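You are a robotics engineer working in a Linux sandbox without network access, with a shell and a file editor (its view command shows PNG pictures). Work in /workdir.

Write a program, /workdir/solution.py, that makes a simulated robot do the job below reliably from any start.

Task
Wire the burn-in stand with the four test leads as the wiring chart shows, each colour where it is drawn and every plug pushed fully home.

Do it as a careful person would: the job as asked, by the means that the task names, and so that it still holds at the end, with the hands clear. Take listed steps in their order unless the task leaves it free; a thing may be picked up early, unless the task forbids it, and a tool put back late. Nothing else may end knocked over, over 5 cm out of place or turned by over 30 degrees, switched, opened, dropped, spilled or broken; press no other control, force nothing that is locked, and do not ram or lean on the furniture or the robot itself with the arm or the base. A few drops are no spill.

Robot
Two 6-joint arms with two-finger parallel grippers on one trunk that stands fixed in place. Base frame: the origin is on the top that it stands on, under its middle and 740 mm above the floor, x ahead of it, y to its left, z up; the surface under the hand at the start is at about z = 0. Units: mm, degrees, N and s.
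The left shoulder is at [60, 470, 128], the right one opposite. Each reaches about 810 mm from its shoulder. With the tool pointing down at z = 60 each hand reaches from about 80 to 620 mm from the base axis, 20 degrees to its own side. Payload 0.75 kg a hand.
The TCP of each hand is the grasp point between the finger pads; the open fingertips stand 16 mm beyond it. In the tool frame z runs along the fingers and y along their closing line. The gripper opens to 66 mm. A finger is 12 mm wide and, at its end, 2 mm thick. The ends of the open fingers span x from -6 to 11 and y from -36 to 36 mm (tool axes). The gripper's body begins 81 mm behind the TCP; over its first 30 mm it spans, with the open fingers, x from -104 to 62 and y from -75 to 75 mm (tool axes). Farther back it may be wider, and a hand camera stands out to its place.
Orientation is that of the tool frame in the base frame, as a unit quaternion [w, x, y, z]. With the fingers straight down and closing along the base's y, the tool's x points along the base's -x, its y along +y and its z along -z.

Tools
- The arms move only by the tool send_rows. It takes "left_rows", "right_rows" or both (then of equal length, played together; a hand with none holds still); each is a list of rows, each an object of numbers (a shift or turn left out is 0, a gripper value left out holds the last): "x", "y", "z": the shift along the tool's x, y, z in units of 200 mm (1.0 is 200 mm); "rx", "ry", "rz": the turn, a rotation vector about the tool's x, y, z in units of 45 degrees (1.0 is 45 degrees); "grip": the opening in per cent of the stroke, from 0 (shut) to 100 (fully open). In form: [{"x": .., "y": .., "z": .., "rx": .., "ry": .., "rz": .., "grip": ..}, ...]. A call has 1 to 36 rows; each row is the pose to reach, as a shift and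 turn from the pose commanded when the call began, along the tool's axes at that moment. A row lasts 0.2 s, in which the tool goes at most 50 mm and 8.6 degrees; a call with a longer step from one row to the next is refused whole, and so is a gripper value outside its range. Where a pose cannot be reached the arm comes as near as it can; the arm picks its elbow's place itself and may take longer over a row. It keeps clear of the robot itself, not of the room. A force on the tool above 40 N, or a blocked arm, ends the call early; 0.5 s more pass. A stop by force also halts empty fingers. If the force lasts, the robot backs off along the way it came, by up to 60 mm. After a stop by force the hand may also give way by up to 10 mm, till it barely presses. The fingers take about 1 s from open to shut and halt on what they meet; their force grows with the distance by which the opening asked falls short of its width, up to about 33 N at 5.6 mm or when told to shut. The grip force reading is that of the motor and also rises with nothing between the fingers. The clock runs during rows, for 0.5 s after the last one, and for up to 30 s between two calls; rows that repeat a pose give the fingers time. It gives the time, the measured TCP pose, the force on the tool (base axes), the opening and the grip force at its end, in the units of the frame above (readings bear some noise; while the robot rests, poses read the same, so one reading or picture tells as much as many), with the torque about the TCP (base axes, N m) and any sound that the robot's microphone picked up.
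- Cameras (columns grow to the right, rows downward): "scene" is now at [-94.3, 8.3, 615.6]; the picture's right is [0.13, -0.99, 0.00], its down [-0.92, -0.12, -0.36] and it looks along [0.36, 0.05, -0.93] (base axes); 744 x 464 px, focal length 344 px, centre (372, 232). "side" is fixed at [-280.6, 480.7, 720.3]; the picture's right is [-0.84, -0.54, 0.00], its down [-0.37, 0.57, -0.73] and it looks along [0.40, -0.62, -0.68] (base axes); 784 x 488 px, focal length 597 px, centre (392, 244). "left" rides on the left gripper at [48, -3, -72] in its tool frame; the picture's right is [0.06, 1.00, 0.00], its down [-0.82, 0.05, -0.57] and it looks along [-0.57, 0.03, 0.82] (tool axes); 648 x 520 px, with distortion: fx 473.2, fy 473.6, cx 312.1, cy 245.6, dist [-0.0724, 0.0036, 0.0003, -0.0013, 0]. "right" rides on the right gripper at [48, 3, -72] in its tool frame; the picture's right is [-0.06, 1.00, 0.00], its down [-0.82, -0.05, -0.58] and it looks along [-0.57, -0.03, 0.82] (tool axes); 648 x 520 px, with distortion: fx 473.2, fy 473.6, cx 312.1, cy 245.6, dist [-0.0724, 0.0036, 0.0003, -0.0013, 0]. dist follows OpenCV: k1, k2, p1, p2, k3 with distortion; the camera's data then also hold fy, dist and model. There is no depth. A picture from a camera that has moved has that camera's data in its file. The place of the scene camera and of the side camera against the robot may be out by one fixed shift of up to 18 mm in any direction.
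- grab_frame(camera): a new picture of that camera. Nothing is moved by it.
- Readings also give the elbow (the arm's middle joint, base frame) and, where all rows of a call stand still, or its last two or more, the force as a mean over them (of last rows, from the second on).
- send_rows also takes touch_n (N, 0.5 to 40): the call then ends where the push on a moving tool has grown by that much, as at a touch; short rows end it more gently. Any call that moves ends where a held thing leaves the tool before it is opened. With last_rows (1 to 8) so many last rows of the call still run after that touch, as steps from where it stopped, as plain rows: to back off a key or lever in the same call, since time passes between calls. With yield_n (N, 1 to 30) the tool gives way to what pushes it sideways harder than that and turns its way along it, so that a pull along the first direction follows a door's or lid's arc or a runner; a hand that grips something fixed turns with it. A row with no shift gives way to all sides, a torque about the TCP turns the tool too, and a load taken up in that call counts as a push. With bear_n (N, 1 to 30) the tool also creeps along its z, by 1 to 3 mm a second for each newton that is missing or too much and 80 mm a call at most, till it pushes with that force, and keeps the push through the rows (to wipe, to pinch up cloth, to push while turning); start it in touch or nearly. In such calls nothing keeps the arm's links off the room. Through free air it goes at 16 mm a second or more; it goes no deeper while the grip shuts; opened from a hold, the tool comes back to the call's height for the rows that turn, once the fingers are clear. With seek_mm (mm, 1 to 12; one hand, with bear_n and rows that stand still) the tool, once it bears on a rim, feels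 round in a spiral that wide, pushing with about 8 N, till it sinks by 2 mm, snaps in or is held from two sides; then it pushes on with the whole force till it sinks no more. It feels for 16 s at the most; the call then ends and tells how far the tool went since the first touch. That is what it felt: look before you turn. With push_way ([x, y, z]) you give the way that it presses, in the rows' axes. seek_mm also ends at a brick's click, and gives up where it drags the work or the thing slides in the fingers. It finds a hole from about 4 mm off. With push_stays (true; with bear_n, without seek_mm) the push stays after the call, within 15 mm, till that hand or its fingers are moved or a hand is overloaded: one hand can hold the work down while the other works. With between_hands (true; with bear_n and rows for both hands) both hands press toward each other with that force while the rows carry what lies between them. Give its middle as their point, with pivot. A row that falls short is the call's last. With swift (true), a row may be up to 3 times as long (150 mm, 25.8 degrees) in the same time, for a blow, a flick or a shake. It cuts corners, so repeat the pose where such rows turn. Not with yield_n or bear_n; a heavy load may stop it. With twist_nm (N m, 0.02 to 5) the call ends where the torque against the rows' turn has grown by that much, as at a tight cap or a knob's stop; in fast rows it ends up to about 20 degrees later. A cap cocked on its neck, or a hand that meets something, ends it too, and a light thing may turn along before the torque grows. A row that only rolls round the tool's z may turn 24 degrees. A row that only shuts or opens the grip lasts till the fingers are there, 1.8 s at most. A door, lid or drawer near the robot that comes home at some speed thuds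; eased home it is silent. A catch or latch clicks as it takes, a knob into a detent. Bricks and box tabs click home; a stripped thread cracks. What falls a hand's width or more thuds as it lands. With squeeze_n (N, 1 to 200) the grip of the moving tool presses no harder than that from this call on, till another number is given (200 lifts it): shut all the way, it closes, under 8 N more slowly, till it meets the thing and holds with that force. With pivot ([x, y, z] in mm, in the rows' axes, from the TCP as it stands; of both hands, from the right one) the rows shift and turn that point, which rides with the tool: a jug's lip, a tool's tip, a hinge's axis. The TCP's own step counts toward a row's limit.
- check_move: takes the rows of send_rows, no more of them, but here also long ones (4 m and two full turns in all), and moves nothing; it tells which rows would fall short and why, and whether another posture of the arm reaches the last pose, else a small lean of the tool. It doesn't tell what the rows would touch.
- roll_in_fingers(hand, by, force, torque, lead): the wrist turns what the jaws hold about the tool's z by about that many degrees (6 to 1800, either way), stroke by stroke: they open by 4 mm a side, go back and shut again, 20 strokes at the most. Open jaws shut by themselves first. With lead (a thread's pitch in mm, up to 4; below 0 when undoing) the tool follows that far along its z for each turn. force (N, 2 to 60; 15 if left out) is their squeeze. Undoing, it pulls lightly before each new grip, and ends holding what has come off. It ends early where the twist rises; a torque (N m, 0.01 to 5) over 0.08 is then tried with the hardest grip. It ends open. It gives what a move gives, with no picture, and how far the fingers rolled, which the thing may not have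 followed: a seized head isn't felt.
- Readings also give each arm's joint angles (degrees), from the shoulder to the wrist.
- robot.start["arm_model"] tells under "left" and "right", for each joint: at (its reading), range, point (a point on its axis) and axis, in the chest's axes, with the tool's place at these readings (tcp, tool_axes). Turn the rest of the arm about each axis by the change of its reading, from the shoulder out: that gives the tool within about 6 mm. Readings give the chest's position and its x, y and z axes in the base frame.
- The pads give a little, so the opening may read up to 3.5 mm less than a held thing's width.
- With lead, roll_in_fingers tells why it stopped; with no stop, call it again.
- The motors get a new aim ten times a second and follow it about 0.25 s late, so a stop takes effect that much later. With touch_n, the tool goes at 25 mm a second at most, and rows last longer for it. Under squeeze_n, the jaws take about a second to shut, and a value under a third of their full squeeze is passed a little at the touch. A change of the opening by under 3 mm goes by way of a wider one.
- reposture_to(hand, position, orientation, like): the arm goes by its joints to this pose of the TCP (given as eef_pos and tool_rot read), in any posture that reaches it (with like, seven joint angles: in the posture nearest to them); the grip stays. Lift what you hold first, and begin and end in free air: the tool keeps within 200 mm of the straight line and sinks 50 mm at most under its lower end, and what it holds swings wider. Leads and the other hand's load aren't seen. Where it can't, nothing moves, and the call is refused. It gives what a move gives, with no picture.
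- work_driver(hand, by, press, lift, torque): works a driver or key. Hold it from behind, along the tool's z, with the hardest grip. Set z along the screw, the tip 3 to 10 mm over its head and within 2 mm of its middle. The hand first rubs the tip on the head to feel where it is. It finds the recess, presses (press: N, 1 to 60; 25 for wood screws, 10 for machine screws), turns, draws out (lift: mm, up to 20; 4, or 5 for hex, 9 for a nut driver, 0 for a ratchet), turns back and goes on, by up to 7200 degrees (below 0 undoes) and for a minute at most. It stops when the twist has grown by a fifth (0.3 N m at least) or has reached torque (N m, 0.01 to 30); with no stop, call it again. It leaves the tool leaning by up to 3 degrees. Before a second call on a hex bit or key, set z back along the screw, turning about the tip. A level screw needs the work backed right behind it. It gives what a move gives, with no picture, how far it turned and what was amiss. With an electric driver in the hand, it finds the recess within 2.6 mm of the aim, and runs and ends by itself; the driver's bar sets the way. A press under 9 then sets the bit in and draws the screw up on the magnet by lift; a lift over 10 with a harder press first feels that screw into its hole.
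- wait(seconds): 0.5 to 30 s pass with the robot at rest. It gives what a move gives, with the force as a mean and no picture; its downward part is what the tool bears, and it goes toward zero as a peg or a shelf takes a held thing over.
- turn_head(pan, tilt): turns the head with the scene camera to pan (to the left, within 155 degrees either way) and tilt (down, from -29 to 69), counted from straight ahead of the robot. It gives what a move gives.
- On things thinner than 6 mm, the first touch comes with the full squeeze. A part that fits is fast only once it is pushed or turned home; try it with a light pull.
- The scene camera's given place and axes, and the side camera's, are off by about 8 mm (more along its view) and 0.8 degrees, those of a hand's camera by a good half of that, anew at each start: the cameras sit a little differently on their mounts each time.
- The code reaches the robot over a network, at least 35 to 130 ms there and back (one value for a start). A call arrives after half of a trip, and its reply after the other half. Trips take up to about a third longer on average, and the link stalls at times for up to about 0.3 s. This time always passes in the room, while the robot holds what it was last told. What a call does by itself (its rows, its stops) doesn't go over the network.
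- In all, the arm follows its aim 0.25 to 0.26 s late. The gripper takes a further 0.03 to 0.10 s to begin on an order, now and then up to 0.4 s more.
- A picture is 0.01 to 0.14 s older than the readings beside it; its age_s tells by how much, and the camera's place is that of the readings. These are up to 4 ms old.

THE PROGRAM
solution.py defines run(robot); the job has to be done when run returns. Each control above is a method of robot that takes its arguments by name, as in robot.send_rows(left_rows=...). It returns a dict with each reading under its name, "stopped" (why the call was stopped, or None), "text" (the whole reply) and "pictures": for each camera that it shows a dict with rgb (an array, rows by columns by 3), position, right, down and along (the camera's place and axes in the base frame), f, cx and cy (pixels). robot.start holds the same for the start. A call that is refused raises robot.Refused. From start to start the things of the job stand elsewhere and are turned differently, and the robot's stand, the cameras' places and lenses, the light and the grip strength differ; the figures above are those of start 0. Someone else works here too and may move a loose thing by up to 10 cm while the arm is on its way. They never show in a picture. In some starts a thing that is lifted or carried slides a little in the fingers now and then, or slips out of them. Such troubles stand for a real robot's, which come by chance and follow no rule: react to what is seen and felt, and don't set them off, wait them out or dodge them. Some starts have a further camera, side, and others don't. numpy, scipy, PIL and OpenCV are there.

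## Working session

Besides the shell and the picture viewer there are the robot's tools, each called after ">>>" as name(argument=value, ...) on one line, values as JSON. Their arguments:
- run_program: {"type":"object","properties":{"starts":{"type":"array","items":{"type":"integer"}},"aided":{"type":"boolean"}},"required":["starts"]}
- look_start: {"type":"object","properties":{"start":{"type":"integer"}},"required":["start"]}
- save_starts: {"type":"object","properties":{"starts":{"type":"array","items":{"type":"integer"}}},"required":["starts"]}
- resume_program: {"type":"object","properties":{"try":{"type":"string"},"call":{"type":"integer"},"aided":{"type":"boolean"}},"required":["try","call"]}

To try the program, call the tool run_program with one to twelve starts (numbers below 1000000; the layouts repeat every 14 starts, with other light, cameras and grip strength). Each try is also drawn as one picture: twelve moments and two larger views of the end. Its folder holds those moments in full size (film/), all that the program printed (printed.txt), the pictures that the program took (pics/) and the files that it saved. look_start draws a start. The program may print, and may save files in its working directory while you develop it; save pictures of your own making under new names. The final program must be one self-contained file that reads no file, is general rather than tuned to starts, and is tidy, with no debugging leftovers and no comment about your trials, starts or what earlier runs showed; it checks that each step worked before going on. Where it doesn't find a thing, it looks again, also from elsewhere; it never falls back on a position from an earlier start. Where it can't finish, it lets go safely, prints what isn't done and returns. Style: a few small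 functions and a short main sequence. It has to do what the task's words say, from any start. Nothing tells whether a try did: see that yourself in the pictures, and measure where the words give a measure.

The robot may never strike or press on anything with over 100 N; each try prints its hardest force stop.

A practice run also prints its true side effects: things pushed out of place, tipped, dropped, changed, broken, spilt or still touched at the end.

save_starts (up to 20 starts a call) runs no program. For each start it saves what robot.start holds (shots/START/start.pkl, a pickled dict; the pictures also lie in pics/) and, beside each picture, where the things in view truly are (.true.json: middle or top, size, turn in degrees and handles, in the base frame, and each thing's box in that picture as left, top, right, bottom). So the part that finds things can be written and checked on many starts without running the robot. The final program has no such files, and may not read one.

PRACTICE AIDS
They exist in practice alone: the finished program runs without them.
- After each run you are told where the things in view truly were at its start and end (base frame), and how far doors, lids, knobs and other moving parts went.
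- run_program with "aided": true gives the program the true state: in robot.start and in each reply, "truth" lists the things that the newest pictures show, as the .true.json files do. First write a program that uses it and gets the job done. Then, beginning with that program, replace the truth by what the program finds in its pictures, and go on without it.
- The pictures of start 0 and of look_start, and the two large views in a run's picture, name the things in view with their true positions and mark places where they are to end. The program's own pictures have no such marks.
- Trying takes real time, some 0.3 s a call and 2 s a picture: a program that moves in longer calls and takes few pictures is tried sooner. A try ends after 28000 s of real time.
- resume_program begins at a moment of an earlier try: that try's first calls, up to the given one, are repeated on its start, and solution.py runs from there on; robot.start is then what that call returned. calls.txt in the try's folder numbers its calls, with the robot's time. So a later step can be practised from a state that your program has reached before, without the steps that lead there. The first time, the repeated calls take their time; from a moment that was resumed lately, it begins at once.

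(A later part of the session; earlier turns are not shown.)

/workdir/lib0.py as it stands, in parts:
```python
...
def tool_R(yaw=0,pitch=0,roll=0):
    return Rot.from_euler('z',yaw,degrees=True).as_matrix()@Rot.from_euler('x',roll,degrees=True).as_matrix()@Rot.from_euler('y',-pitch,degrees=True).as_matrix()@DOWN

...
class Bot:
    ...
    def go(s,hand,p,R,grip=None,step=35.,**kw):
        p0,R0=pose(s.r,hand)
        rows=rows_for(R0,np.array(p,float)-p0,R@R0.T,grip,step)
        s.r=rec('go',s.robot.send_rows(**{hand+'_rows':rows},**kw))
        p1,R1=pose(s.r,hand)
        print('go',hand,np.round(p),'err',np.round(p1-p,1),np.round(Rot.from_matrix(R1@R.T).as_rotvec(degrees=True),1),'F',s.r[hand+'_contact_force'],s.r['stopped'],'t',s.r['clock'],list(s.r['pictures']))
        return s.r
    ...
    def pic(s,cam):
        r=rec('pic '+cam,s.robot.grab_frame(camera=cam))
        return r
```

```bash
cd /workdir; cat lib0.py > solution.py; cat >> solution.py <<'EOF'
def run(robot):
    b=Bot(robot)
    for h,s in (('left',1),('right',-1)):
        b.go(h,[280,450*s,300],tool_R())
    for h,s,ys in (('left',1,(320,160,0)),('right',-1,(-320,-160,0))):
        for y in ys:
            b.go(h,[150,y,170],tool_R(0,-22)); b.pic(h)
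        b.go(h,[170,0,300],tool_R(0,38)); b.pic(h)
        for y in ys[::-1]:
            b.go(h,[140,y,125],tool_R(0,17)); b.pic(h)
        b.go(h,[280,450*s,300],tool_R())
EOF
```

```text
(no output)
```

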